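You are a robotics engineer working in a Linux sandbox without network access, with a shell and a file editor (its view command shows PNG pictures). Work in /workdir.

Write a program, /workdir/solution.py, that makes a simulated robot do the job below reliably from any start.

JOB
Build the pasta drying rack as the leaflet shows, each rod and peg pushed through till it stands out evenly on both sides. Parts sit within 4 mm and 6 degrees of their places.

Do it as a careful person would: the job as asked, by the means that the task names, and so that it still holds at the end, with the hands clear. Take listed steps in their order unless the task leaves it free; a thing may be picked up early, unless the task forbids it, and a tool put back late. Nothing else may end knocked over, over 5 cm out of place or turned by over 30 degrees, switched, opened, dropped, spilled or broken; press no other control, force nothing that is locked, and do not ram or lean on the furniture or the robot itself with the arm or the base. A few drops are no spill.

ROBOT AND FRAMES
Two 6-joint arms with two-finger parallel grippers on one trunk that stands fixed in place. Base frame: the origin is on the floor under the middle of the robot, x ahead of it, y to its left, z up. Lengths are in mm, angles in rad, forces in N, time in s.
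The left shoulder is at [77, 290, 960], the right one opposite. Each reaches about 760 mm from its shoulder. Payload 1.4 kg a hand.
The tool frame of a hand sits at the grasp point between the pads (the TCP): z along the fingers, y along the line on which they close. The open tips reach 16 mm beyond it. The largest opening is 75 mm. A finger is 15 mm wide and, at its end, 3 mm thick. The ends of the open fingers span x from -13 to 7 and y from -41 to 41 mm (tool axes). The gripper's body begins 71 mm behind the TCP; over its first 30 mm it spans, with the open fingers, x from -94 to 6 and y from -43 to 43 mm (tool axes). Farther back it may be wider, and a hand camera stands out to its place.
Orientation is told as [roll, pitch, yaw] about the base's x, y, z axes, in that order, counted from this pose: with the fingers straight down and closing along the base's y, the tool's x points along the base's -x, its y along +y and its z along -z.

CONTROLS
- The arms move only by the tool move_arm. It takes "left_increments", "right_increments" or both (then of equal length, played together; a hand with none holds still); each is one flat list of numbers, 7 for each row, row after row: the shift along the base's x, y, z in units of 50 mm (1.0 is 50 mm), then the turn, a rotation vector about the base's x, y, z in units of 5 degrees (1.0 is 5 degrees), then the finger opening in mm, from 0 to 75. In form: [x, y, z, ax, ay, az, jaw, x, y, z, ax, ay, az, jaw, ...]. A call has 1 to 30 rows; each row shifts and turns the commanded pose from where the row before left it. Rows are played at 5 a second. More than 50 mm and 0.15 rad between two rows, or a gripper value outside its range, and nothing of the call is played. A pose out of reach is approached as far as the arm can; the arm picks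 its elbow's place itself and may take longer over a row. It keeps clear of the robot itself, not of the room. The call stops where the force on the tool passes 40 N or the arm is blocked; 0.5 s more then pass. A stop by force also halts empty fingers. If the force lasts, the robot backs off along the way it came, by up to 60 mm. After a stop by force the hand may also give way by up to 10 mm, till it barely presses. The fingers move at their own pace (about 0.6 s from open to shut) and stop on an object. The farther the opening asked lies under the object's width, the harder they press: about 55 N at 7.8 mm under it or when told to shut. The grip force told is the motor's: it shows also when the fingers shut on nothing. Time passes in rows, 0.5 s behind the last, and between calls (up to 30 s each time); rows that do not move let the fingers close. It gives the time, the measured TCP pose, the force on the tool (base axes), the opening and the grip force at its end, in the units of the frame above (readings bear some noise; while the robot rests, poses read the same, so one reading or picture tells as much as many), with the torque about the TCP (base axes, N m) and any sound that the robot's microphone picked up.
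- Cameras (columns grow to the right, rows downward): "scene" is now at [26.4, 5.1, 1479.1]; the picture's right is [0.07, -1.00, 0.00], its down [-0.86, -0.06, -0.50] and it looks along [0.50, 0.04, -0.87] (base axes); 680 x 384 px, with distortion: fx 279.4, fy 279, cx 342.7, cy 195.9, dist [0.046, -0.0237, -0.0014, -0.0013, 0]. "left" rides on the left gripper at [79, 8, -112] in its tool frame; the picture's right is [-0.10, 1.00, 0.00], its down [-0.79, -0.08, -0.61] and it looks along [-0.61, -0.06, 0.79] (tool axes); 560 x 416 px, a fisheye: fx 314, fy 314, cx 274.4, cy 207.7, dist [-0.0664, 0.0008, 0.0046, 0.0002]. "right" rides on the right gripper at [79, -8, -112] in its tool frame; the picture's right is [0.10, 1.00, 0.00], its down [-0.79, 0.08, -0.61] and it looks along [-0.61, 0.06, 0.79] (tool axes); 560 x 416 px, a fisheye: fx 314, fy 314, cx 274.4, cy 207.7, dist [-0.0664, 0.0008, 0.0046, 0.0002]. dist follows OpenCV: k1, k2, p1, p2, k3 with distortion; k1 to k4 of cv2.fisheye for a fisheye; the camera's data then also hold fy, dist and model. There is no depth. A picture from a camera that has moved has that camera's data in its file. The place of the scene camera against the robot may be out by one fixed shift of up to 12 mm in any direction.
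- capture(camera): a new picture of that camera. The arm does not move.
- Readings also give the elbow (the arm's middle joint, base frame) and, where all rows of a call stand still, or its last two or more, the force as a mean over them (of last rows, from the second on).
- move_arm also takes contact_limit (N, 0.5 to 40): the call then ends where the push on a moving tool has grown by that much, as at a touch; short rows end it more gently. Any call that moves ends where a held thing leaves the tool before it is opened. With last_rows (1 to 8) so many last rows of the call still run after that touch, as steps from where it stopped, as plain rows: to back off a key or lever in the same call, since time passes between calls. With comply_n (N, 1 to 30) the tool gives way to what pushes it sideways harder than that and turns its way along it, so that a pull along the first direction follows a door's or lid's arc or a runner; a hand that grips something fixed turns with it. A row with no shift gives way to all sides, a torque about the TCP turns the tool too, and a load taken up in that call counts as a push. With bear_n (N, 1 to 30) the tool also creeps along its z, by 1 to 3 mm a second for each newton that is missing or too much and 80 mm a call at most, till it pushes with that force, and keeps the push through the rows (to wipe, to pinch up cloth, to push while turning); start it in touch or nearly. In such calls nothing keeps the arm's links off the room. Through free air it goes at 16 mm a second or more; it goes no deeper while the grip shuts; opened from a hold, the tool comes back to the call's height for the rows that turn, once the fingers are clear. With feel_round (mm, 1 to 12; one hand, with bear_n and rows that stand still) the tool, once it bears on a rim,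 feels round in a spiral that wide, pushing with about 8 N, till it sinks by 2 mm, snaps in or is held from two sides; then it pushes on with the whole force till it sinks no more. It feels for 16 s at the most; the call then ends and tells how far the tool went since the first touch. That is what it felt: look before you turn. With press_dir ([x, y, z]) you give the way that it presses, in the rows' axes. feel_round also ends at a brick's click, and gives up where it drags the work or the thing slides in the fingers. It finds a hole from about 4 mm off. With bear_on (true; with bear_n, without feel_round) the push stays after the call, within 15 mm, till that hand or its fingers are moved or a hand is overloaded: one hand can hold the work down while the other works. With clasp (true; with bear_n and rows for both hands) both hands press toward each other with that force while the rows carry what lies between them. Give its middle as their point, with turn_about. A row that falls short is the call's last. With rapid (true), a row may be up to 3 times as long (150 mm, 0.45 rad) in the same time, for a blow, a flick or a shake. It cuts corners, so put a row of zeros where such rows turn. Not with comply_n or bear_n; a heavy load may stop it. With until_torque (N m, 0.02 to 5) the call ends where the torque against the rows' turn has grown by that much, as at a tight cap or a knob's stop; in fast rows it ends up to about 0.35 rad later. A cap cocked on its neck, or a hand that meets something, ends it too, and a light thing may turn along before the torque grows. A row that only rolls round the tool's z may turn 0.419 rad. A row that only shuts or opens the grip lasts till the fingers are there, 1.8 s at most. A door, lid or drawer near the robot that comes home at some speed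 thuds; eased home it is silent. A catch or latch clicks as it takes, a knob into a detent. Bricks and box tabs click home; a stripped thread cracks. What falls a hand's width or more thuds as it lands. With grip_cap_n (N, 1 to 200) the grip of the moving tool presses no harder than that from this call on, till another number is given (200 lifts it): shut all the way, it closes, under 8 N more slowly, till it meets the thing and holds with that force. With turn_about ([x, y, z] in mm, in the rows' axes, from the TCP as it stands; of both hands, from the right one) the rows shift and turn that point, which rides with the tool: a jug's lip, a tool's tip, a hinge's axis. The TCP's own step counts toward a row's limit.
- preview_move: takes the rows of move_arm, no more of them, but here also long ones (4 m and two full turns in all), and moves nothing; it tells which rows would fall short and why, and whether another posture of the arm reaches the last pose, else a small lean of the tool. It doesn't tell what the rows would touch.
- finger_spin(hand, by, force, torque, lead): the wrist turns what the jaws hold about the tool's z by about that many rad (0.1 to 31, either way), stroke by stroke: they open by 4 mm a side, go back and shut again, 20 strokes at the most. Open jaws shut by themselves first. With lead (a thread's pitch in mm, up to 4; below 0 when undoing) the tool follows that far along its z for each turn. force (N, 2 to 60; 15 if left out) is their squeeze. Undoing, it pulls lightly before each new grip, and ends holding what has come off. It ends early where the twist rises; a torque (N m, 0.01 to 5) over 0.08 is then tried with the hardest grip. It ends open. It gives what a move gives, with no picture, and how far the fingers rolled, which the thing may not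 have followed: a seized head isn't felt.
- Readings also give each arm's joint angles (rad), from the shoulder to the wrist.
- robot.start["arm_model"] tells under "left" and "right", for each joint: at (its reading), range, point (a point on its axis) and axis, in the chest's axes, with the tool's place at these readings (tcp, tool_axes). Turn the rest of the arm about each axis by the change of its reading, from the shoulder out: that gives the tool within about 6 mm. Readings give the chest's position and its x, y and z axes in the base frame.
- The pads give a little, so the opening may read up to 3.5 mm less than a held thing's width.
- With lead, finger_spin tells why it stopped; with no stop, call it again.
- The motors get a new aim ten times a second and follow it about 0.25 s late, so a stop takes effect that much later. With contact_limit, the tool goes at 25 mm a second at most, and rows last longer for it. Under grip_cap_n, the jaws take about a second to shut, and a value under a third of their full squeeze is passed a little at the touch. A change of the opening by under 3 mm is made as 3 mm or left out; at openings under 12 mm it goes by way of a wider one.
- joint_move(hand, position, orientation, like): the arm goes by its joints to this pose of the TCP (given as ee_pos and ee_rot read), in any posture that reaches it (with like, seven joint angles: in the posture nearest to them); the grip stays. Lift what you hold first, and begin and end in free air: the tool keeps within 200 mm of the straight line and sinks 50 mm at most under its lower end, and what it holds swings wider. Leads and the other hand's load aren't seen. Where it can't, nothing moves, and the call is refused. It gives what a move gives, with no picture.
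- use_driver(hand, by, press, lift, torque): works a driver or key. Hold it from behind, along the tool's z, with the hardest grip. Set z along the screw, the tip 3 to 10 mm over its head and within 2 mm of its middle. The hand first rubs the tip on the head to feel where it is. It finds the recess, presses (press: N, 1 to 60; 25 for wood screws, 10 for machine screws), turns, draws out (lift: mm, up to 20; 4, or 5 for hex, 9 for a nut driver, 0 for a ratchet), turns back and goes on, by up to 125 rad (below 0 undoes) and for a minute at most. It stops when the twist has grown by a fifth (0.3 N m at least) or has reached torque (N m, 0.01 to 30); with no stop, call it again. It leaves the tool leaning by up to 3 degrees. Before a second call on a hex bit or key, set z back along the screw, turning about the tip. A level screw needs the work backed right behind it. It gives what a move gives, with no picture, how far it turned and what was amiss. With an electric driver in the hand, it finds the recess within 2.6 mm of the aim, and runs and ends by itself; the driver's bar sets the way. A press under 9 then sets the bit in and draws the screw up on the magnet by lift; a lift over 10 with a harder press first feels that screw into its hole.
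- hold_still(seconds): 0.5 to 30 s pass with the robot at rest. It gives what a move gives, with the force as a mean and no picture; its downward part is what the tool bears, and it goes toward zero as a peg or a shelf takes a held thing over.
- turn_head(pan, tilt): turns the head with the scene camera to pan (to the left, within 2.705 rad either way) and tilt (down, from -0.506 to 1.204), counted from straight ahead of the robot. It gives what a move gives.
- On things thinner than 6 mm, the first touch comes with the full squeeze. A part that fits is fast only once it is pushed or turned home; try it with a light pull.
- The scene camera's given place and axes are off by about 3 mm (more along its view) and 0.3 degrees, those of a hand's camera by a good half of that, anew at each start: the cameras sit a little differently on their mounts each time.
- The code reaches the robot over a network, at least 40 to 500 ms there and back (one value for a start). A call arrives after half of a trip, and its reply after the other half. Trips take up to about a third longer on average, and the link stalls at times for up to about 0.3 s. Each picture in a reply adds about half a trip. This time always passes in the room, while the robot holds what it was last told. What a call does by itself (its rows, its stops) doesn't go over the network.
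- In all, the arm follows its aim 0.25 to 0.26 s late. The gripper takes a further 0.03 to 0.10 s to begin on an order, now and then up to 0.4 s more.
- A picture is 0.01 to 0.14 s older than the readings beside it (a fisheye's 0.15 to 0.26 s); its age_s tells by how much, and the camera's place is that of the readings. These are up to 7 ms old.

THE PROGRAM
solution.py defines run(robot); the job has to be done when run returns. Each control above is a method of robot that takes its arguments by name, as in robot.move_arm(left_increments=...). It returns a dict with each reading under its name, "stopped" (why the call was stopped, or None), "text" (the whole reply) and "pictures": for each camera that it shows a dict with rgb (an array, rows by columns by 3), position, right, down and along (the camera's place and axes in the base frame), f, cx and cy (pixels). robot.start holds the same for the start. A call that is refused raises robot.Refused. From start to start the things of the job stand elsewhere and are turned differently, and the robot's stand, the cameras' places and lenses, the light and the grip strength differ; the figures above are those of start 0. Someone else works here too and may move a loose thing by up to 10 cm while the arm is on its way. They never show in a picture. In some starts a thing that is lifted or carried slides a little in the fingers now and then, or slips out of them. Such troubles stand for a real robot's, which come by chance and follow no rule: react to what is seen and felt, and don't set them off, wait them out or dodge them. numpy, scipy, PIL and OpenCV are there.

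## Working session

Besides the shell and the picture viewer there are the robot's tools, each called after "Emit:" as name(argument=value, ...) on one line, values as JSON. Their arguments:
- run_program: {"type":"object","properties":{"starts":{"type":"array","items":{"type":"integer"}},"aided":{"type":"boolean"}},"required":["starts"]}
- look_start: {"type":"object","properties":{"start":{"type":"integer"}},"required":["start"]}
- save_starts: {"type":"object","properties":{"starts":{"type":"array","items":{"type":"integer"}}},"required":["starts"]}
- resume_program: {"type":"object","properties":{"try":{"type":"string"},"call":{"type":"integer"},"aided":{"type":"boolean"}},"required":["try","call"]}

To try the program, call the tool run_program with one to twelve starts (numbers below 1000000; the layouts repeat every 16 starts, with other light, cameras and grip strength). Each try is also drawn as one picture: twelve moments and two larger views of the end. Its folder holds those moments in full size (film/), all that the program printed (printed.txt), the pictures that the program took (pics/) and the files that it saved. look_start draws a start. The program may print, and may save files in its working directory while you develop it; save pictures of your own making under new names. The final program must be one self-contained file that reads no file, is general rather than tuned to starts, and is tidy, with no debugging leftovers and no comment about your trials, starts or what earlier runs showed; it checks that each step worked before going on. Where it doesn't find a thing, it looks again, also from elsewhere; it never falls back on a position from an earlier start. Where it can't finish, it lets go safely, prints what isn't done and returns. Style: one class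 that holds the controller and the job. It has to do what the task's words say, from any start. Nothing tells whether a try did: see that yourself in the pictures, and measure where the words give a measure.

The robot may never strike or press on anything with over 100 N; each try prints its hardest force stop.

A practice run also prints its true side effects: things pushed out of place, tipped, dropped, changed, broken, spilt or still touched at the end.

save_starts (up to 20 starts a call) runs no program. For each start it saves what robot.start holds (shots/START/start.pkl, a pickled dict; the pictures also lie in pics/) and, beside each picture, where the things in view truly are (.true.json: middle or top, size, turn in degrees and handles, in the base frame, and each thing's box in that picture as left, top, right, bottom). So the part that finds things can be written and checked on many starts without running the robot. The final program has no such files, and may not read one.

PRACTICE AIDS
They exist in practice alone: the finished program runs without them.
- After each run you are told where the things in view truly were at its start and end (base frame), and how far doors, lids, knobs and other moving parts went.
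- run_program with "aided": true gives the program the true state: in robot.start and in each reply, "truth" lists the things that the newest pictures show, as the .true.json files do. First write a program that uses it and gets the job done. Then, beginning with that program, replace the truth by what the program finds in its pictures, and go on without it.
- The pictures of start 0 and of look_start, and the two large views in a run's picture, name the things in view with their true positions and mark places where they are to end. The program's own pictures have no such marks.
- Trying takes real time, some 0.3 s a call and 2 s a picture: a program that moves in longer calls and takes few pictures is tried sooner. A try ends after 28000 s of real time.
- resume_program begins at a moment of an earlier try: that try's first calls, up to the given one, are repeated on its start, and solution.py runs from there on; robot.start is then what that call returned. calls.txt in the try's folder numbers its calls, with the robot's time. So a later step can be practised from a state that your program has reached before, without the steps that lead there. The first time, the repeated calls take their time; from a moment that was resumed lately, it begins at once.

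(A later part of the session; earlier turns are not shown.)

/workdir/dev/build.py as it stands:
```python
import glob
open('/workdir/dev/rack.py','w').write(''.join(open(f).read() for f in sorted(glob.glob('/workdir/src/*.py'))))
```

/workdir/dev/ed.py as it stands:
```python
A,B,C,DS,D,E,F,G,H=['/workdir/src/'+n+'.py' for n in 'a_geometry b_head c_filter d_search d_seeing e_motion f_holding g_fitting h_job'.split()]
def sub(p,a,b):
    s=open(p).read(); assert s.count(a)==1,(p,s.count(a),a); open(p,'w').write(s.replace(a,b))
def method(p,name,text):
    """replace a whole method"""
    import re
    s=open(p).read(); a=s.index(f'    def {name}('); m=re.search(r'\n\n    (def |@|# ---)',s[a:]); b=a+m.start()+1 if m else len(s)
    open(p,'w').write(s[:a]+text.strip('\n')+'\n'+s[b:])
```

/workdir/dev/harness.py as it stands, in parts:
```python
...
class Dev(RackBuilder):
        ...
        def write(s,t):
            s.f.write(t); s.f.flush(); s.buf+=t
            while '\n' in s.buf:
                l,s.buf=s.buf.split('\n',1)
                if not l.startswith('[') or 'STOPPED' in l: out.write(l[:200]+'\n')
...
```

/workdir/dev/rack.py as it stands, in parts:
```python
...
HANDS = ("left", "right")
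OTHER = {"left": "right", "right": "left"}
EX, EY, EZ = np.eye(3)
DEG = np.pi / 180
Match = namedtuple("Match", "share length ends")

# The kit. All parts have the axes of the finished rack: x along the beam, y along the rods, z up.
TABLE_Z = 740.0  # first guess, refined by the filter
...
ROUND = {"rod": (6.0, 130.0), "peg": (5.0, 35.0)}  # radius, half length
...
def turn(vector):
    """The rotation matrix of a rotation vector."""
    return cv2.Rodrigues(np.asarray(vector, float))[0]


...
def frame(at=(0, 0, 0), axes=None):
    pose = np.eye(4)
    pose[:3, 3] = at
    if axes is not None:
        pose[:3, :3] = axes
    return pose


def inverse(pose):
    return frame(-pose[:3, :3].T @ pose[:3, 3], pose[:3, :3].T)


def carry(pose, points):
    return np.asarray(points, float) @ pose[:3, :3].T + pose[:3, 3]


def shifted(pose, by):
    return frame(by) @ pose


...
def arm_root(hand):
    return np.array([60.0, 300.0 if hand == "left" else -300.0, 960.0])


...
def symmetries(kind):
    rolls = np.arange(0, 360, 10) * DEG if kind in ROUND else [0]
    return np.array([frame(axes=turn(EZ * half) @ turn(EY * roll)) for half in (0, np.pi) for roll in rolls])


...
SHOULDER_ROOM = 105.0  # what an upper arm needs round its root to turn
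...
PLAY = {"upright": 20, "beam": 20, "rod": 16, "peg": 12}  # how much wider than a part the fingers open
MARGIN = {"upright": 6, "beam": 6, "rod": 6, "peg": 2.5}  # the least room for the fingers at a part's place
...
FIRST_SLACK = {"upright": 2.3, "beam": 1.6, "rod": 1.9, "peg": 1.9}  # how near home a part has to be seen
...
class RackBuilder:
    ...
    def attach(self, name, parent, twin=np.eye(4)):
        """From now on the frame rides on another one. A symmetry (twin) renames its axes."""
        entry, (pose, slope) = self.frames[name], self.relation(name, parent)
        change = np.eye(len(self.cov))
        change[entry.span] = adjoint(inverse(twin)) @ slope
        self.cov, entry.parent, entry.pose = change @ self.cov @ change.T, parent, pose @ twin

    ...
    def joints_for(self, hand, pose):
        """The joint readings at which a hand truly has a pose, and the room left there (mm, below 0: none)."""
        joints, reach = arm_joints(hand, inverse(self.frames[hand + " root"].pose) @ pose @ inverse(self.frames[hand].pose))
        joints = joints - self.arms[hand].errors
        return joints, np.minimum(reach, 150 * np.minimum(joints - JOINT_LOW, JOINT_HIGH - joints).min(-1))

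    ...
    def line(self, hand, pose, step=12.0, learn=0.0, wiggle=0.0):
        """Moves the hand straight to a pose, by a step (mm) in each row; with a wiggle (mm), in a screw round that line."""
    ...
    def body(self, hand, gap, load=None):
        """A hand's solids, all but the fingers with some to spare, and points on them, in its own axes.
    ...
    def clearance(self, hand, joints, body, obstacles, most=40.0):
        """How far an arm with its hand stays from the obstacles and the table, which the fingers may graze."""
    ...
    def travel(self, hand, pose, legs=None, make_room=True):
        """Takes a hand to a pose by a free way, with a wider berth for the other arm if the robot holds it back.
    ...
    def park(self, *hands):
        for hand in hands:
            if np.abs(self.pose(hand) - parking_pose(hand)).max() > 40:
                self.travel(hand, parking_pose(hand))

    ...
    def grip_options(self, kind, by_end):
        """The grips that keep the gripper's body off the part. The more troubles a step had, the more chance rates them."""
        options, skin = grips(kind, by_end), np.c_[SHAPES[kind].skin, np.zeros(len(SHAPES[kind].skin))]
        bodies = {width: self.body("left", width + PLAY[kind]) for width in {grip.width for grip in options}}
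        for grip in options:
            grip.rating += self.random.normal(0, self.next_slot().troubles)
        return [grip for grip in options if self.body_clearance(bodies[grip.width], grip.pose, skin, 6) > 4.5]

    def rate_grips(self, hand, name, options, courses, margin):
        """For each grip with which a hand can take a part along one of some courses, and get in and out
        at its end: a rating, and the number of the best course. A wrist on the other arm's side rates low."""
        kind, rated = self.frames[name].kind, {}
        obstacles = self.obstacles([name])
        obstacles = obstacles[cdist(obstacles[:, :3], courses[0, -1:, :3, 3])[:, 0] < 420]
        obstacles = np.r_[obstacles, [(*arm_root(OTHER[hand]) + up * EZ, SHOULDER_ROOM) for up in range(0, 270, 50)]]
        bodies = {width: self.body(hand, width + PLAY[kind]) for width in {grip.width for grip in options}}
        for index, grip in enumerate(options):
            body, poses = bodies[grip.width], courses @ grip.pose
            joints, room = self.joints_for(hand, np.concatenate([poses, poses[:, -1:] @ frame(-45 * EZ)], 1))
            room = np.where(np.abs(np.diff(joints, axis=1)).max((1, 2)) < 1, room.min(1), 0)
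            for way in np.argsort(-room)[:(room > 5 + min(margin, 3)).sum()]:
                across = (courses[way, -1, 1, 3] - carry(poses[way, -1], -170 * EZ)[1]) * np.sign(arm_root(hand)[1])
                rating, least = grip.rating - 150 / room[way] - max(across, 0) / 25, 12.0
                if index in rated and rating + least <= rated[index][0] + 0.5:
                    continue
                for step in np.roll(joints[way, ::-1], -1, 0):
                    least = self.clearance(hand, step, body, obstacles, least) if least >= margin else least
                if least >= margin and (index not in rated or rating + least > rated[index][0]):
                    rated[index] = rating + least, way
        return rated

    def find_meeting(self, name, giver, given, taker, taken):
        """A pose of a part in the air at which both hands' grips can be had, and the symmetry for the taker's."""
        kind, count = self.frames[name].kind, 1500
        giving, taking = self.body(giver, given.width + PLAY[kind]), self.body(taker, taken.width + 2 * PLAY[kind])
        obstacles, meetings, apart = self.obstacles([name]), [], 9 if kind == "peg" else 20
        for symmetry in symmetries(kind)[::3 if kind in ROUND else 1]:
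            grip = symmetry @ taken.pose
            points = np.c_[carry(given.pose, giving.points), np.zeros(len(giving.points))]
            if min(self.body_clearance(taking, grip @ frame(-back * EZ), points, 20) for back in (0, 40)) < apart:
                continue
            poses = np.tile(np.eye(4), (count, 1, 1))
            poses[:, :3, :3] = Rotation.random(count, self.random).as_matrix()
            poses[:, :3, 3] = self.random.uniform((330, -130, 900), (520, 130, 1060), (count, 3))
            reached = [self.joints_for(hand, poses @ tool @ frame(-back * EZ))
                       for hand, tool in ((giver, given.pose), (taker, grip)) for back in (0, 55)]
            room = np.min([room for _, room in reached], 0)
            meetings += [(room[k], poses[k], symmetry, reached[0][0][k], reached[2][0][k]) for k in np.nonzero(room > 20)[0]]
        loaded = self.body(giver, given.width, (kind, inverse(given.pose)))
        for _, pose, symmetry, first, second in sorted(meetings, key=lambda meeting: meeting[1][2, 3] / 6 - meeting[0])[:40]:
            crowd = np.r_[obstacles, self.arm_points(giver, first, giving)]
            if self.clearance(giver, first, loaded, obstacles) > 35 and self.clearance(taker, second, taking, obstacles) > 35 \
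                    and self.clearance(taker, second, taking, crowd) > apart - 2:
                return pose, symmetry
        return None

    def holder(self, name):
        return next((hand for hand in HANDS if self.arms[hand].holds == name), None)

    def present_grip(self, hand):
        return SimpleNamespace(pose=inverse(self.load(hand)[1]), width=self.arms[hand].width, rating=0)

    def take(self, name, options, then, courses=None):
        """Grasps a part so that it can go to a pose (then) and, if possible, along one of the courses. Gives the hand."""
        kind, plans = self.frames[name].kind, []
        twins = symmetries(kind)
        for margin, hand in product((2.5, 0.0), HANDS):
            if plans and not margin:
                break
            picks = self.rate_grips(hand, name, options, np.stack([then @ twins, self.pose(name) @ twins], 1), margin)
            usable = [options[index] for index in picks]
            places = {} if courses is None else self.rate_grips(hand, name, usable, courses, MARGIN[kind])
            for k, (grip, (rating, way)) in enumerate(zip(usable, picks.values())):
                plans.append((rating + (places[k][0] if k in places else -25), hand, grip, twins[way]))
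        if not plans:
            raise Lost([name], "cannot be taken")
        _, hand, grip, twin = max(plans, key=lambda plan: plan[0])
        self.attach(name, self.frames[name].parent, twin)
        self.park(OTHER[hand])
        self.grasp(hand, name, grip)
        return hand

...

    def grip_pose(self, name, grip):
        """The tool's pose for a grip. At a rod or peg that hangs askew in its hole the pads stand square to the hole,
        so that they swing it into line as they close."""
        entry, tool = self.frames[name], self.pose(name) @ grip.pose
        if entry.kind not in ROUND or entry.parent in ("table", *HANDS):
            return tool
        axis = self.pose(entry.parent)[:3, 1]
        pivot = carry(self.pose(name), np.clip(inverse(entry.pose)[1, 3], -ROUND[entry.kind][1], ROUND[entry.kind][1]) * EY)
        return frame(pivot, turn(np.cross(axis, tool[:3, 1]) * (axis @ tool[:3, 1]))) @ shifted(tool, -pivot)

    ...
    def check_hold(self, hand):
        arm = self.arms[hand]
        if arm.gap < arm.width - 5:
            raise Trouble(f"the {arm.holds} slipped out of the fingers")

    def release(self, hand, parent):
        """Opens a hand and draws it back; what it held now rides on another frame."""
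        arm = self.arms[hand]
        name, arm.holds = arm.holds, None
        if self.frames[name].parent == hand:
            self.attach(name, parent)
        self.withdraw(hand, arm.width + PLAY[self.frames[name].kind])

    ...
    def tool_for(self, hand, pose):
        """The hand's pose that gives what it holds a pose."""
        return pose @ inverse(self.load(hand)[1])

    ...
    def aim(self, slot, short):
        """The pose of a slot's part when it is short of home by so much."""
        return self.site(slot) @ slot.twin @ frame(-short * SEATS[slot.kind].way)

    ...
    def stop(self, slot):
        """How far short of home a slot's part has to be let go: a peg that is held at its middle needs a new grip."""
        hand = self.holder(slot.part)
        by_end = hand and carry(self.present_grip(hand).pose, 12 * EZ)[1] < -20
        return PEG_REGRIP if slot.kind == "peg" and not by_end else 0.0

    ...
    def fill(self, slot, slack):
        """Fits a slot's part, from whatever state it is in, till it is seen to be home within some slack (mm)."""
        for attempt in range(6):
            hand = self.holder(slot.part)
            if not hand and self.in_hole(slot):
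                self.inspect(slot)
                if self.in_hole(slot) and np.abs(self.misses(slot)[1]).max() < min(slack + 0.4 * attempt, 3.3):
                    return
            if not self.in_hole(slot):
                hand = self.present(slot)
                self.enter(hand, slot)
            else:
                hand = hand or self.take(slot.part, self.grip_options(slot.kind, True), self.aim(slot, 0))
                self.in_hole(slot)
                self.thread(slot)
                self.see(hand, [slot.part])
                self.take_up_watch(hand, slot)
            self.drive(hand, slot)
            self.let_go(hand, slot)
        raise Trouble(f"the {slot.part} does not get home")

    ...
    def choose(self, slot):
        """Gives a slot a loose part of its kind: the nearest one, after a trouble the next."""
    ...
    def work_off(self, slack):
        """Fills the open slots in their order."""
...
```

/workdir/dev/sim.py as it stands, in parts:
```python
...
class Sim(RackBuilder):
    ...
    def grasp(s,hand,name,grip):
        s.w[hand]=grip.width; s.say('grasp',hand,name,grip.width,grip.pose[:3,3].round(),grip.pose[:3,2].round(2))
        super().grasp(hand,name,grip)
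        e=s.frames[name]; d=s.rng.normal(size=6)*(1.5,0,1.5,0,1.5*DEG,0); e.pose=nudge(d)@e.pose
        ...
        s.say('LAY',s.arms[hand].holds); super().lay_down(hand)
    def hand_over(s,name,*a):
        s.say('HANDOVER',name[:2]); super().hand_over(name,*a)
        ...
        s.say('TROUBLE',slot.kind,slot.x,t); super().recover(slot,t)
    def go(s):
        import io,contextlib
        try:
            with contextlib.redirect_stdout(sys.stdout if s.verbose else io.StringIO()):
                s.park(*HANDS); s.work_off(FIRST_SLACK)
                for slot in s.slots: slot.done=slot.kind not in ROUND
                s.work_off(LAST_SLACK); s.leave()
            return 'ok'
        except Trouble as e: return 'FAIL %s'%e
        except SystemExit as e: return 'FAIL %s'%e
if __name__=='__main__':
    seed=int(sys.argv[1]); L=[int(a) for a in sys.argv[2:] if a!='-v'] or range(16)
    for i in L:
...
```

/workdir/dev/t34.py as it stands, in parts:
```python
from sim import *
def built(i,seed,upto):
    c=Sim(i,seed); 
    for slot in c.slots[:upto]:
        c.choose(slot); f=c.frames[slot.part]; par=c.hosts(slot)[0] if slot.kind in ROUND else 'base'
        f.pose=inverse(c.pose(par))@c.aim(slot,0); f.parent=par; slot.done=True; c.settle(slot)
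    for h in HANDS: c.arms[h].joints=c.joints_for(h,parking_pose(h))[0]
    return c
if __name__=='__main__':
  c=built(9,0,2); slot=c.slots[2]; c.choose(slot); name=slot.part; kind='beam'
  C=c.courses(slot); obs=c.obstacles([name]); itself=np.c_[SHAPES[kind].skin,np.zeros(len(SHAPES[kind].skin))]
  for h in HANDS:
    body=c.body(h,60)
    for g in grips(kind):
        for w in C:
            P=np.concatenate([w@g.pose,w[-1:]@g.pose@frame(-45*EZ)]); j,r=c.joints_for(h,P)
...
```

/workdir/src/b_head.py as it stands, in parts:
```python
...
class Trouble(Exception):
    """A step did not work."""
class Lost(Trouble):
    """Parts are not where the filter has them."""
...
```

```bash
cd /workdir/dev && python - <<'EOF'
from ed import *
sub(A,'Match = namedtuple("Match", "share length ends")\n','Match = namedtuple("Match", "share length ends")\nHold = namedtuple("Hold", "rating hand grip twin")\n')
method(F,'rate_grips','''
    def rate_grips(self, hand, name, options, courses, margin):
        """The holds, the best first, with which a hand can take a part along its course for one of its symmetries,
        and get in and out at the end. A wrist on the other arm's side rates low."""
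        kind, holds, obstacles = self.frames[name].kind, [], self.obstacles([name])
        obstacles = obstacles[cdist(obstacles[:, :3], courses[0, -1:, :3, 3])[:, 0] < 420]
        obstacles = np.r_[obstacles, [(*arm_root(OTHER[hand]) + up * EZ, SHOULDER_ROOM) for up in range(0, 270, 50)]]
        bodies, twins = {width: self.body(hand, width + PLAY[kind]) for width in {grip.width for grip in options}}, symmetries(kind)
        for grip in options:
            poses, best = courses @ grip.pose, Hold(-np.inf, hand, grip, None)
            joints, room = self.joints_for(hand, np.concatenate([poses, poses[:, -1:] @ frame(-45 * EZ)], 1))
            room = np.where(np.abs(np.diff(joints, axis=1)).max((1, 2)) < 1, room.min(1), 0)
            for way in np.argsort(-room)[:(room > 5 + min(margin, 3)).sum()]:
                across = (courses[way, -1, 1, 3] - carry(poses[way, -1], -170 * EZ)[1]) * np.sign(arm_root(hand)[1])
                rating, least = grip.rating - 150 / room[way] - max(across, 0) / 25, 12.0
                for step in np.roll(joints[way, ::-1], -1, 0):
                    if least < margin or rating + least <= best.rating + 0.5:
                        break
                    least = self.clearance(hand, step, bodies[grip.width], obstacles, least)
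                if least >= margin and rating + least > best.rating + 0.5:
                    best = Hold(rating + least, hand, grip, twins[way])
            holds += [best] if best.twin is not None else []
        return sorted(holds, key=lambda hold: -hold.rating)
''')
sub(F,'''    def find_meeting(self, name, giver, given, taker, taken):
        """A pose of a part in the air at which both hands' grips can be had, and the symmetry for the taker's."""
        kind, count = self.frames[name].kind, 1500
''','''    def find_meeting(self, name, giver, given, taken, spare):
        """A pose of a part in the air at which both hands' grips can be had, and the symmetry for the taker's."""
        kind, taker, count = self.frames[name].kind, OTHER[giver], 1500
''')
sub(F,"obstacles, meetings, apart = self.obstacles([name]), [], 9 if kind == \"peg\" else 20","meetings, apart = [], spare + (9 if kind == \"peg\" else 20)")
sub(F,"        loaded = self.body(giver, given.width, (kind, inverse(given.pose)))\n","        if not meetings:\n            return None\n        loaded, obstacles = self.body(giver, given.width, (kind, inverse(given.pose))), self.obstacles([name])\n")
sub(F,'''    def holder(self, name):''','''    def find_hand_over(self, name, giver, given, holds, spare=0.0):
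        """The first of the other hand's holds that it can get from the giver, and the pose of the part for that."""
        for hold in holds[:50]:
            meeting = self.find_meeting(name, giver, given, hold.grip, spare)
            if meeting:
                return hold._replace(twin=meeting[1]), meeting[0]
        return None

    def holder(self, name):''')
s=open(F).read(); a=s.index("    def take(self"); b=s.index("    def grip_pose(")
s=s[:a]+'''    def holds_on(self, name, by_end, then):
        """The holds, the best first, that a free hand can take on a part so that it can go to a pose (then)."""
        kind = self.frames[name].kind
        options, courses = self.grip_options(kind, by_end), np.stack([then @ symmetries(kind), self.pose(name) @ symmetries(kind)], 1)
        for margin in (2.5, 0.0):
            holds = [hold for hand in HANDS for hold in self.rate_grips(hand, name, options, courses, margin)]
            if holds:
                return sorted(holds, key=lambda hold: -hold.rating)
        raise Lost([name], "cannot be taken")

    def take(self, name, hold):
        self.attach(name, self.frames[name].parent, hold.twin)
        self.park(OTHER[hold.hand])
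        self.grasp(hold.hand, name, hold.grip)
        return hold.hand

'''+s[b:]
open(F,'w').write(s)
method(F,'hand_over','''
    def hand_over(self, name, hold, pose):
        giver = self.holder(name)
        self.travel(giver, self.tool_for(giver, pose))
        self.check_hold(giver)
        self.attach(name, giver, hold.twin)
        self.grasp(hold.hand, name, hold.grip)
        self.release(giver, hold.hand)
        self.check_hold(hold.hand)
        self.park(giver)
''')
method(G,'bring','''
    def fitting_holds(self, hand, slot):
        return self.rate_grips(hand, slot.part, self.grip_options(slot.kind, True), self.courses(slot), MARGIN[slot.kind])

    def pick(self, slot):
        """Lifts a slot's part with a hold that takes it to its place, or else that leaves room for the other hand to."""
        name, pose, courses = slot.part, self.pose(slot.part), self.courses(slot, self.stop(slot))
        self.rests = {}
        if slot.kind in ROUND and 17 < self.frames[name].pose[2, 3] < 25:
            level = turn(EZ * np.arctan2(-pose[0, 1], pose[1, 1]))
            self.rests[slot.kind + " rest"] = frame((*pose[:2, 3], self.pose("table")[2, 3] + 3), level)
        holds = self.holds_on(name, False, shifted(pose, 50 * EZ))
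        plans = [(fitting.rating, hold) for hold in holds
                 for fitting in self.rate_grips(hold.hand, name, [hold.grip], courses, MARGIN[slot.kind])]
        if all(rating < 0 for rating, _ in plans):
            takers = {hand: self.fitting_holds(OTHER[hand], slot) for hand in HANDS}
            for hold in holds[:40]:
                found = self.find_hand_over(name, hold.hand, hold.grip, takers[hold.hand], 3.0)
                plans.append((found[0].rating - 15 if found else -50, hold))
        hand = self.take(name, max(plans, key=lambda plan: plan[0] + plan[1].rating)[1])
        self.line(hand, shifted(self.pose(hand), 60 * EZ), 10, 0.8)
        self.check_hold(hand)

    def bring(self, slot):
        """Gets a slot's part into a hand that can take it to its place. Gives that hand."""
        name = slot.part
        if not self.holder(name):
            self.pick(slot)
        for attempt in range(4):
            giver = self.holder(name)
            given, taker = self.present_grip(giver), OTHER[giver]
            for hold in self.rate_grips(giver, name, [given], self.courses(slot, self.stop(slot)), MARGIN[slot.kind] - 5):
                slot.twin = hold.twin
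                return giver
            anyhow = [Hold(0, taker, grip, None) for grip in self.random.permutation(self.grip_options(slot.kind, True))]
            found = self.find_hand_over(name, giver, given, self.fitting_holds(taker, slot))
            found = found or self.find_hand_over(name, giver, given, anyhow)
            if not found or attempt == 3:
                break
            self.hand_over(name, *found)
        raise Trouble(f"no hand can take the {name} to its place")
''')
sub(G,"self.take(slot.part, self.grip_options(slot.kind, True), self.aim(slot, 0))","self.take(slot.part, self.holds_on(slot.part, True, self.aim(slot, 0))[0])")
s=open('sim.py').read()
s=s.replace("    def go(s):","    upto=10\n    def go(s):").replace("s.park(*HANDS); s.work_off(FIRST_SLACK)","s.slots=s.slots[:s.upto]; s.park(*HANDS); s.work_off(FIRST_SLACK)")
s=s.replace("L=[int(a) for a in sys.argv[2:] if a!='-v'] or range(16)","L=[int(a) for a in sys.argv[2:] if a[0]!='-'] or range(16); Sim.upto=3 if '-3' in sys.argv else 10")
open('sim.py','w').write(s)
EOF
python build.py;  export OMP_NUM_THREADS=1 OPENBLAS_NUM_THREADS=1; timeout 500 python -u sim.py 0 0 7 11 15 -3 -v | cut -c1-220
```

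```text
   1 grasp left upright 1 36 [-0. 10. -8.] [ 0.   -0.97  0.26]
   1 HANDOVER up
   1 grasp right upright 1 36 [ 0.  1. 51.] [-0.   -0.71 -0.71]
   2 HANDOVER up
   2 grasp left upright 1 22 [  3.  -0. -36.] [-0.97  0.    0.26]
   3 HANDOVER up
   3 grasp right upright 1 22 [-6.  0. 50.] [-1.  0.  0.]
   7 done upright 1
   8 grasp left upright 0 36 [-0. 10. -8.] [ 0.   -0.97  0.26]
   9 HANDOVER up
   9 grasp right upright 0 36 [ 0.  0. 50.] [ 0. -1.  0.]
  12 done upright 0
  12 grasp left beam 40 [31.  0.  8.] [-0.64 -0.   -0.77]
  16 done beam
L0 s0 base [559.  46.] yaw -5 ok 16s HANDOVER up | HANDOVER up | HANDOVER up | HANDOVER up
   1 grasp left upright 0 36 [ 0.  9. 25.] [ 0. -1.  0.]
   1 HANDOVER up
   2 grasp right upright 0 22 [ -5.   0. -30.] [-0.71  0.    0.71]
   3 HANDOVER up
   3 grasp left upright 0 22 [-5.  0. 24.] [-0.97 -0.   -0.26]
   7 done upright 0
   7 grasp left upright 1 36 [ 0. 10. -2.] [-0.   -0.97 -0.26]
  10 done upright 1
  11 grasp left beam 40 [31.  0.  8.] [-0.64 -0.   -0.77]
  14 done beam
L7 s0 base [507. -36.] yaw -13 ok 14s HANDOVER up | HANDOVER up
   1 grasp left upright 0 36 [-0. 10. -8.] [ 0.   -0.97  0.26]
   1 HANDOVER up
   1 grasp right upright 0 36 [ 0.  1. 51.] [-0.   -0.71 -0.71]
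   2 HANDOVER up
   2 grasp left upright 0 22 [ -5.   0. -30.] [-0.71  0.    0.71]
   5 HANDOVER up
   5 grasp right upright 0 22 [-6.  0. 50.] [-1.  0.  0.]
   9 done upright 0
  10 grasp left upright 1 36 [ -0.  10. -11.] [ 0.   -0.71  0.71]
  10 HANDOVER up
  11 grasp right upright 1 22 [-6.  0. 50.] [-1.  0.  0.]
  14 done upright 1
  16 grasp left beam 40 [31.  0.  8.] [-0.64 -0.   -0.77]
  20 done beam
L11 s0 base [518.  61.] yaw 4 ok 20s HANDOVER up | HANDOVER up | HANDOVER up | HANDOVER up
   1 grasp left upright 0 36 [-0. 10. -8.] [ 0.   -0.97  0.26]
   1 HANDOVER up
   1 grasp right upright 0 36 [ -0.   2. -66.] [ 0.   -0.87  0.5 ]
   1 HANDOVER up
   1 grasp left upright 0 22 [-5. -0. -6.] [-0.97 -0.   -0.26]
   4 done upright 0
   5 grasp left upright 1 36 [ -0.  11. -11.] [ 0.   -0.87  0.5 ]
   6 HANDOVER up
   6 grasp right upright 1 22 [-5.  0. 49.] [-0.97 -0.   -0.26]
  11 done upright 1
  13 grasp left beam 40 [31.  0.  8.] [-0.64 -0.   -0.77]
  17 done beam
L15 s0 base [546.  90.] yaw -4 ok 17s HANDOVER up | HANDOVER up | HANDOVER up
```

```bash
cd /workdir/dev && export OMP_NUM_THREADS=1 OPENBLAS_NUM_THREADS=1; cat > t38.py <<'EOF'
from t34 import *
c=built(int(sys.argv[1]),0,0); slot=c.slots[0]; c.choose(slot); name=slot.part
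holds=c.holds_on(name,False,shifted(c.pose(name),50*EZ)); C=c.courses(slot)
takers={h:c.fitting_holds(OTHER[h],slot) for h in HANDS}
for h in holds[:24]:
    f=c.rate_grips(h.hand,name,[h.grip],C,6); t=time.time(); r=c.find_hand_over(name,h.hand,h.grip,takers[h.hand],3.0)
    print(h.hand,round(h.rating,1),h.grip.pose[:3,3].round(),h.grip.pose[:3,0].round(2),h.grip.pose[:3,2].round(2),[round(x.rating,1) for x in f],r and (round(r[0].rating,1),r[0].grip.pose[:3,3].round(),r[0].grip.pose[:3,2].round(2)),'%.1f'%(time.time()-t))
EOF
python t38.py 0; python t38.py 7
```

```text
left 6.0 [-0. 10. -8.] [ 0.   -0.26 -0.97] [ 0.   -0.97  0.26] [] None 0.0
left 5.5 [ -0.  11. -11.] [ 0.   -0.5  -0.87] [ 0.   -0.87  0.5 ] [] None 0.0
left 4.9 [ 0. 11. 19.] [ 0.   -0.5  -0.87] [ 0.   -0.87  0.5 ] [] None 0.0
left 4.8 [ -0.  10. -38.] [ 0.   -0.26 -0.97] [ 0.   -0.97  0.26] [] None 0.0
left 4.6 [ 0. 10. 22.] [ 0.   -0.26 -0.97] [ 0.   -0.97  0.26] [] None 0.0
left 3.9 [ 0. 11. 44.] [ 0.   -0.5  -0.87] [ 0.   -0.87  0.5 ] [] None 0.0
left 3.9 [ -0.  11. -41.] [ 0.   -0.5  -0.87] [ 0.   -0.87  0.5 ] [] None 0.0
left 3.9 [ -0.   9. -35.] [ 0.  0. -1.] [ 0. -1.  0.] [] None 0.0
left 3.6 [ -0.  10. -11.] [ 0.   -0.71 -0.71] [ 0.   -0.71  0.71] [] None 0.0
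left 3.5 [ -0.  10. -68.] [ 0.   -0.26 -0.97] [ 0.   -0.97  0.26] [] None 0.0
left 3.4 [ -0.   9. -65.] [ 0.  0. -1.] [ 0. -1.  0.] [] None 0.0
left 2.1 [ -0.  11. -71.] [ 0.   -0.5  -0.87] [ 0.   -0.87  0.5 ] [] None 0.0
left 1.8 [ 0. 10. 47.] [ 0.   -0.26 -0.97] [ 0.   -0.97  0.26] [] None 0.0
left 1.7 [ -0.  10. -41.] [ 0.   -0.71 -0.71] [ 0.   -0.71  0.71] [] None 0.0
left 1.1 [-0.  9. -5.] [ 0.  0. -1.] [ 0. -1.  0.] [] None 0.0
left -0.2 [ -0.  10. -71.] [ 0.   -0.71 -0.71] [ 0.   -0.71  0.71] [] None 0.0
left -12.1 [  0.  10. -62.] [ 0.    0.26 -0.97] [-0.   -0.97 -0.26] [] None 0.0
left 6.6 [ 0.  9. 25.] [ 0.  0. -1.] [ 0. -1.  0.] [] None 0.0
left 6.5 [ 0. 10. 22.] [ 0.   -0.26 -0.97] [ 0.   -0.97  0.26] [] None 0.0
left 6.3 [ 0. 10. -2.] [ 0.    0.26 -0.97] [-0.   -0.97 -0.26] [] None 0.0
left 6.2 [-0.  9. -5.] [ 0.  0. -1.] [ 0. -1.  0.] [] None 0.0
left 5.6 [ 0. 10. 47.] [ 0.   -0.26 -0.97] [ 0.   -0.97  0.26] [] None 0.0
left 5.5 [ 0.  9. 50.] [ 0.  0. -1.] [ 0. -1.  0.] [] None 0.0
left 5.2 [ 0. 10. 28.] [ 0.    0.26 -0.97] [-0.   -0.97 -0.26] [] None 0.0
left 5.1 [ 0. 11. 19.] [ 0.   -0.5  -0.87] [ 0.   -0.87  0.5 ] [] None 0.0
left 4.4 [ 0. 11. 44.] [ 0.   -0.5  -0.87] [ 0.   -0.87  0.5 ] [] None 0.0
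left 3.8 [-0. 10. -8.] [ 0.   -0.26 -0.97] [ 0.   -0.97  0.26] [] None 0.0
left 3.6 [ 0. 10. 53.] [ 0.    0.26 -0.97] [-0.   -0.97 -0.26] [] None 0.0
left 1.7 [ -0.  11. -11.] [ 0.   -0.5  -0.87] [ 0.   -0.87  0.5 ] [] None 0.0
```

```bash
cd /workdir; wc -l src/*.py; grep -n "def " src/g_fitting.py src/f_holding.py
```

```text
   475 src/a_geometry.py
    76 src/b_head.py
   301 src/c_filter.py
   138 src/d_search.py
   107 src/d_seeing.py
   188 src/e_motion.py
   196 src/f_holding.py
   241 src/g_fitting.py
   137 src/h_job.py
  1859 total
src/g_fitting.py:4:    def tool_for(self, hand, pose):
src/g_fitting.py:8:    def hosts(self, slot):
src/g_fitting.py:15:    def site(self, slot):
src/g_fitting.py:25:    def aim(self, slot, short):
src/g_fitting.py:29:    def misses(self, slot):
src/g_fitting.py:37:    def in_hole(self, slot):
src/g_fitting.py:43:    def thread(self, slot):
src/g_fitting.py:54:    def allow_sway(self, size):
src/g_fitting.py:66:    def watch(self, hand, slot, size=1.0, inside=False):
src/g_fitting.py:78:    def take_up_watch(self, hand, slot):
src/g_fitting.py:86:    def courses(self, slot, stop=0.0):
src/g_fitting.py:92:    def stop(self, slot):
src/g_fitting.py:98:    def fitting_holds(self, hand, slot):
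src/g_fitting.py:101:    def pick(self, slot):
src/g_fitting.py:120:    def bring(self, slot):
src/g_fitting.py:139:    def present(self, slot):
src/g_fitting.py:149:    def enter(self, hand, slot):
src/g_fitting.py:167:    def drive(self, hand, slot):
src/g_fitting.py:174:        def tool(depth):
src/g_fitting.py:195:    def inspect(self, slot):
src/g_fitting.py:214:    def fill(self, slot, slack):
src/g_fitting.py:235:    def let_go(self, hand, slot):
src/f_holding.py:4:    def grip_options(self, kind, by_end):
src/f_holding.py:12:    def rate_grips(self, hand, name, options, courses, margin):
src/f_holding.py:35:    def find_meeting(self, name, giver, given, taken, spare):
src/f_holding.py:62:    def find_hand_over(self, name, giver, given, holds, spare=0.0):
src/f_holding.py:70:    def holder(self, name):
src/f_holding.py:73:    def present_grip(self, hand):
src/f_holding.py:76:    def holds_on(self, name, by_end, then):
src/f_holding.py:86:    def take(self, name, hold):
src/f_holding.py:92:    def grip_pose(self, name, grip):
src/f_holding.py:102:    def grasp(self, hand, name, grip):
src/f_holding.py:131:    def seat_in_hand(self, hand):
src/f_holding.py:140:    def allow_slip(self, hand, size):
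src/f_holding.py:150:    def check_hold(self, hand):
src/f_holding.py:155:    def release(self, hand, parent):
src/f_holding.py:163:    def withdraw(self, hand, jaw):
src/f_holding.py:167:    def lay_down(self, hand):
src/f_holding.py:188:    def hand_over(self, name, hold, pose):
```

```bash
cd /workdir; cat src/f_holding.py
```

```text
    # ---------------------------------------------------------------- taking and handing over

    def grip_options(self, kind, by_end):
        """The grips that keep the gripper's body off the part. The more troubles a step had, the more chance rates them."""
        options, skin = grips(kind, by_end), np.c_[SHAPES[kind].skin, np.zeros(len(SHAPES[kind].skin))]
        bodies = {width: self.body("left", width + PLAY[kind]) for width in {grip.width for grip in options}}
        for grip in options:
            grip.rating += self.random.normal(0, self.next_slot().troubles)
        return [grip for grip in options if self.body_clearance(bodies[grip.width], grip.pose, skin, 6) > 4.5]

    def rate_grips(self, hand, name, options, courses, margin):
        """The holds, the best first, with which a hand can take a part along its course for one of its symmetries,
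        and get in and out at the end. A wrist on the other arm's side rates low."""
        kind, holds, obstacles = self.frames[name].kind, [], self.obstacles([name])
        obstacles = obstacles[cdist(obstacles[:, :3], courses[0, -1:, :3, 3])[:, 0] < 420]
        obstacles = np.r_[obstacles, [(*arm_root(OTHER[hand]) + up * EZ, SHOULDER_ROOM) for up in range(0, 270, 50)]]
        bodies, twins = {width: self.body(hand, width + PLAY[kind]) for width in {grip.width for grip in options}}, symmetries(kind)
        for grip in options:
            poses, best = courses @ grip.pose, Hold(-np.inf, hand, grip, None)
            joints, room = self.joints_for(hand, np.concatenate([poses, poses[:, -1:] @ frame(-45 * EZ)], 1))
            room = np.where(np.abs(np.diff(joints, axis=1)).max((1, 2)) < 1, room.min(1), 0)
            for way in np.argsort(-room)[:(room > 5 + min(margin, 3)).sum()]:
                across = (courses[way, -1, 1, 3] - carry(poses[way, -1], -170 * EZ)[1]) * np.sign(arm_root(hand)[1])
                rating, least = grip.rating - 150 / room[way] - max(across, 0) / 25, 12.0
                for step in np.roll(joints[way, ::-1], -1, 0):
                    if least < margin or rating + least <= best.rating + 0.5:
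                        break
                    least = self.clearance(hand, step, bodies[grip.width], obstacles, least)
                if least >= margin and rating + least > best.rating + 0.5:
                    best = Hold(rating + least, hand, grip, twins[way])
            holds += [best] if best.twin is not None else []
        return sorted(holds, key=lambda hold: -hold.rating)

    def find_meeting(self, name, giver, given, taken, spare):
        """A pose of a part in the air at which both hands' grips can be had, and the symmetry for the taker's."""
        kind, taker, count = self.frames[name].kind, OTHER[giver], 1500
        giving, taking = self.body(giver, given.width + PLAY[kind]), self.body(taker, taken.width + 2 * PLAY[kind])
        meetings, apart = [], spare + (9 if kind == "peg" else 20)
        for symmetry in symmetries(kind)[::3 if kind in ROUND else 1]:
            grip = symmetry @ taken.pose
            points = np.c_[carry(given.pose, giving.points), np.zeros(len(giving.points))]
            if min(self.body_clearance(taking, grip @ frame(-back * EZ), points, 20) for back in (0, 40)) < apart:
                continue
            poses = np.tile(np.eye(4), (count, 1, 1))
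            poses[:, :3, :3] = Rotation.random(count, self.random).as_matrix()
            poses[:, :3, 3] = self.random.uniform((330, -130, 900), (520, 130, 1060), (count, 3))
            reached = [self.joints_for(hand, poses @ tool @ frame(-back * EZ))
                       for hand, tool in ((giver, given.pose), (taker, grip)) for back in (0, 55)]
            room = np.min([room for _, room in reached], 0)
            meetings += [(room[k], poses[k], symmetry, reached[0][0][k], reached[2][0][k]) for k in np.nonzero(room > 20)[0]]
        if not meetings:
            return None
        loaded, obstacles = self.body(giver, given.width, (kind, inverse(given.pose))), self.obstacles([name])
        for _, pose, symmetry, first, second in sorted(meetings, key=lambda meeting: meeting[1][2, 3] / 6 - meeting[0])[:40]:
            crowd = np.r_[obstacles, self.arm_points(giver, first, giving)]
            if self.clearance(giver, first, loaded, obstacles) > 35 and self.clearance(taker, second, taking, obstacles) > 35 \
                    and self.clearance(taker, second, taking, crowd) > apart - 2:
                return pose, symmetry
        return None

    def find_hand_over(self, name, giver, given, holds, spare=0.0):
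        """The first of the other hand's holds that it can get from the giver, and the pose of the part for that."""
        for hold in holds[:50]:
            meeting = self.find_meeting(name, giver, given, hold.grip, spare)
            if meeting:
                return hold._replace(twin=meeting[1]), meeting[0]
        return None

    def holder(self, name):
        return next((hand for hand in HANDS if self.arms[hand].holds == name), None)

    def present_grip(self, hand):
        return SimpleNamespace(pose=inverse(self.load(hand)[1]), width=self.arms[hand].width, rating=0)

    def holds_on(self, name, by_end, then):
        """The holds, the best first, that a free hand can take on a part so that it can go to a pose (then)."""
        kind = self.frames[name].kind
        options, courses = self.grip_options(kind, by_end), np.stack([then @ symmetries(kind), self.pose(name) @ symmetries(kind)], 1)
        for margin in (2.5, 0.0):
            holds = [hold for hand in HANDS for hold in self.rate_grips(hand, name, options, courses, margin)]
            if holds:
                return sorted(holds, key=lambda hold: -hold.rating)
        raise Lost([name], "cannot be taken")

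    def take(self, name, hold):
        self.attach(name, self.frames[name].parent, hold.twin)
        self.park(OTHER[hold.hand])
        self.grasp(hold.hand, name, hold.grip)
        return hold.hand

    def grip_pose(self, name, grip):
        """The tool's pose for a grip. At a rod or peg that hangs askew in its hole the pads stand square to the hole,
        so that they swing it into line as they close."""
        entry, tool = self.frames[name], self.pose(name) @ grip.pose
        if entry.kind not in ROUND or entry.parent in ("table", *HANDS):
            return tool
        axis = self.pose(entry.parent)[:3, 1]
        pivot = carry(self.pose(name), np.clip(inverse(entry.pose)[1, 3], -ROUND[entry.kind][1], ROUND[entry.kind][1]) * EY)
        return frame(pivot, turn(np.cross(axis, tool[:3, 1]) * (axis @ tool[:3, 1]))) @ shifted(tool, -pivot)

    def grasp(self, hand, name, grip):
        """Closes a hand on a part, after a look at it with the fingers as wide open as there is room for."""
        arm, entry, start = self.arms[hand], self.frames[name], self.grip_pose(name, grip) @ frame(-50 * EZ)
        narrow = min(grip.width + PLAY[entry.kind] * (1 if entry.parent == "table" else 2), 75)
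        joints, obstacles = self.joints_for(hand, start)[0], self.obstacles()
        wide = max([narrow] + [gap for gap in (45, 60, 75) if self.clearance(hand, joints, self.body(hand, gap), obstacles) > 8])
        self.set_jaw(hand, min(wide, arm.jaw))
        self.travel(hand, start)
        self.set_jaw(hand, wide)
        self.allow_move(name, 0.7)
        self.expect(hand, name)
        self.set_jaw(hand, narrow)
        for back, learn in ((25, 1), (0, 0.7), (0, 0.5), (0, 0.5), (0, 0.5)):
            goal = self.grip_pose(name, grip) @ frame(-back * EZ)
            if self.stroke(hand, goal, goal[:3, 2], 22 if back else 32, learn):
                raise Trouble(f"the fingers ran into something at the {name}")
            if back:
                self.expect(hand, name)
            miss = offset(inverse(goal) @ self.pose(hand))
            self.note("grasp", name, back, miss[:3])
            if not back and (np.abs(miss[:3]) < (3, 2, 2)).all():
                break
        self.set_jaw(hand, 0)
        self.note("closed", name, arm.gap)
        if not grip.width - 4.5 < arm.gap < grip.width + 2:
            raise Lost([name], "cannot be felt")
        arm.holds, arm.width = name, grip.width
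        self.seat_in_hand(hand)

    def seat_in_hand(self, hand):
        """Tells the filter that a part lies flat between the pads, and that it may have slid along them."""
        name = self.arms[hand].holds
        kind, pose = self.load(hand)
        across = pose[:3, np.abs(pose[1, :3]).argmax()]
        axes = turn(np.cross(across * np.sign(across[1]), EY)) @ pose[:3, :3]
        self.add_frame(name, hand, frame(swivelled(pose, axes)[:3, 3] * (1, 0, 1), axes), np.zeros(6), kind)
        self.allow_slip(hand, 1.0)

    def allow_slip(self, hand, size):
        name = self.arms[hand].holds
        kind, pose = self.load(hand)
        across = np.abs(pose[1, :3]) > 0.7
        spread = size * np.r_[np.where(across, 0.3, 2.0), np.where(across, 2.0, 0.3)]
        if self.arms[hand].squeeze == LIGHT_GRIP:
            spread[3:] = 4 * size
        spread[4] *= kind not in ROUND
        self.loosen(name, spread, about=carry(inverse(pose), PINCH))

    def check_hold(self, hand):
        arm = self.arms[hand]
        if arm.gap < arm.width - 5:
            raise Trouble(f"the {arm.holds} slipped out of the fingers")

    def release(self, hand, parent):
        """Opens a hand and draws it back; what it held now rides on another frame."""
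        arm = self.arms[hand]
        name, arm.holds = arm.holds, None
        if self.frames[name].parent == hand:
            self.attach(name, parent)
        self.withdraw(hand, arm.width + PLAY[self.frames[name].kind])

    def withdraw(self, hand, jaw):
        self.set_jaw(hand, jaw)
        self.line(hand, self.pose(hand) @ frame(-45 * EZ), 10, 0.6)

    def lay_down(self, hand):
        """Puts what a hand holds on a bare place of the table."""
        arm, (kind, load) = self.arms[hand], self.load(hand)
        self.park(*HANDS)
        picture = self.robot.capture(camera="scene")["pictures"]["scene"]
        places, colours = top_view(picture, self.pose("scene camera"), TABLE_Z, 5.0, *WORK_AREA)
        bare, twins = places[binary_erosion(warmth(colours) < -0.05, iterations=4)], symmetries(kind)
        body, obstacles = self.body(hand, arm.width + PLAY[kind]), self.obstacles([arm.holds], OTHER[hand])
        for place, need in zip(self.random.choice(bare, 30000), np.linspace(45, 5, 30000)):
            axes, middle, _ = LIES[kind][-1 if kind in ROUND else self.random.integers(2)]
            pose = frame(place + (middle + 1) * EZ, turn(self.random.uniform(0, 2 * np.pi) * EZ) @ axes) @ self.random.choice(twins)
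            tools = np.array([shifted(pose, 60 * EZ), pose]) @ inverse(load)
            joints, room = self.joints_for(hand, tools)
            if room.min() > need and self.clearance(hand, joints[1], body, obstacles) > 2 \
                    and cdist(carry(pose, SHAPES[kind].skin[::5])[:, :2], bare[:, :2]).min(1).max() < 5:
                self.travel(hand, tools[0])
                self.line(hand, tools[1], 6)
                self.release(hand, "table")
                return
        raise Trouble(f"there is no room to lay the {arm.holds} down")

    def hand_over(self, name, hold, pose):
        giver = self.holder(name)
        self.travel(giver, self.tool_for(giver, pose))
        self.check_hold(giver)
        self.attach(name, giver, hold.twin)
        self.grasp(hold.hand, name, hold.grip)
        self.release(giver, hold.hand)
        self.check_hold(hold.hand)
        self.park(giver)
```

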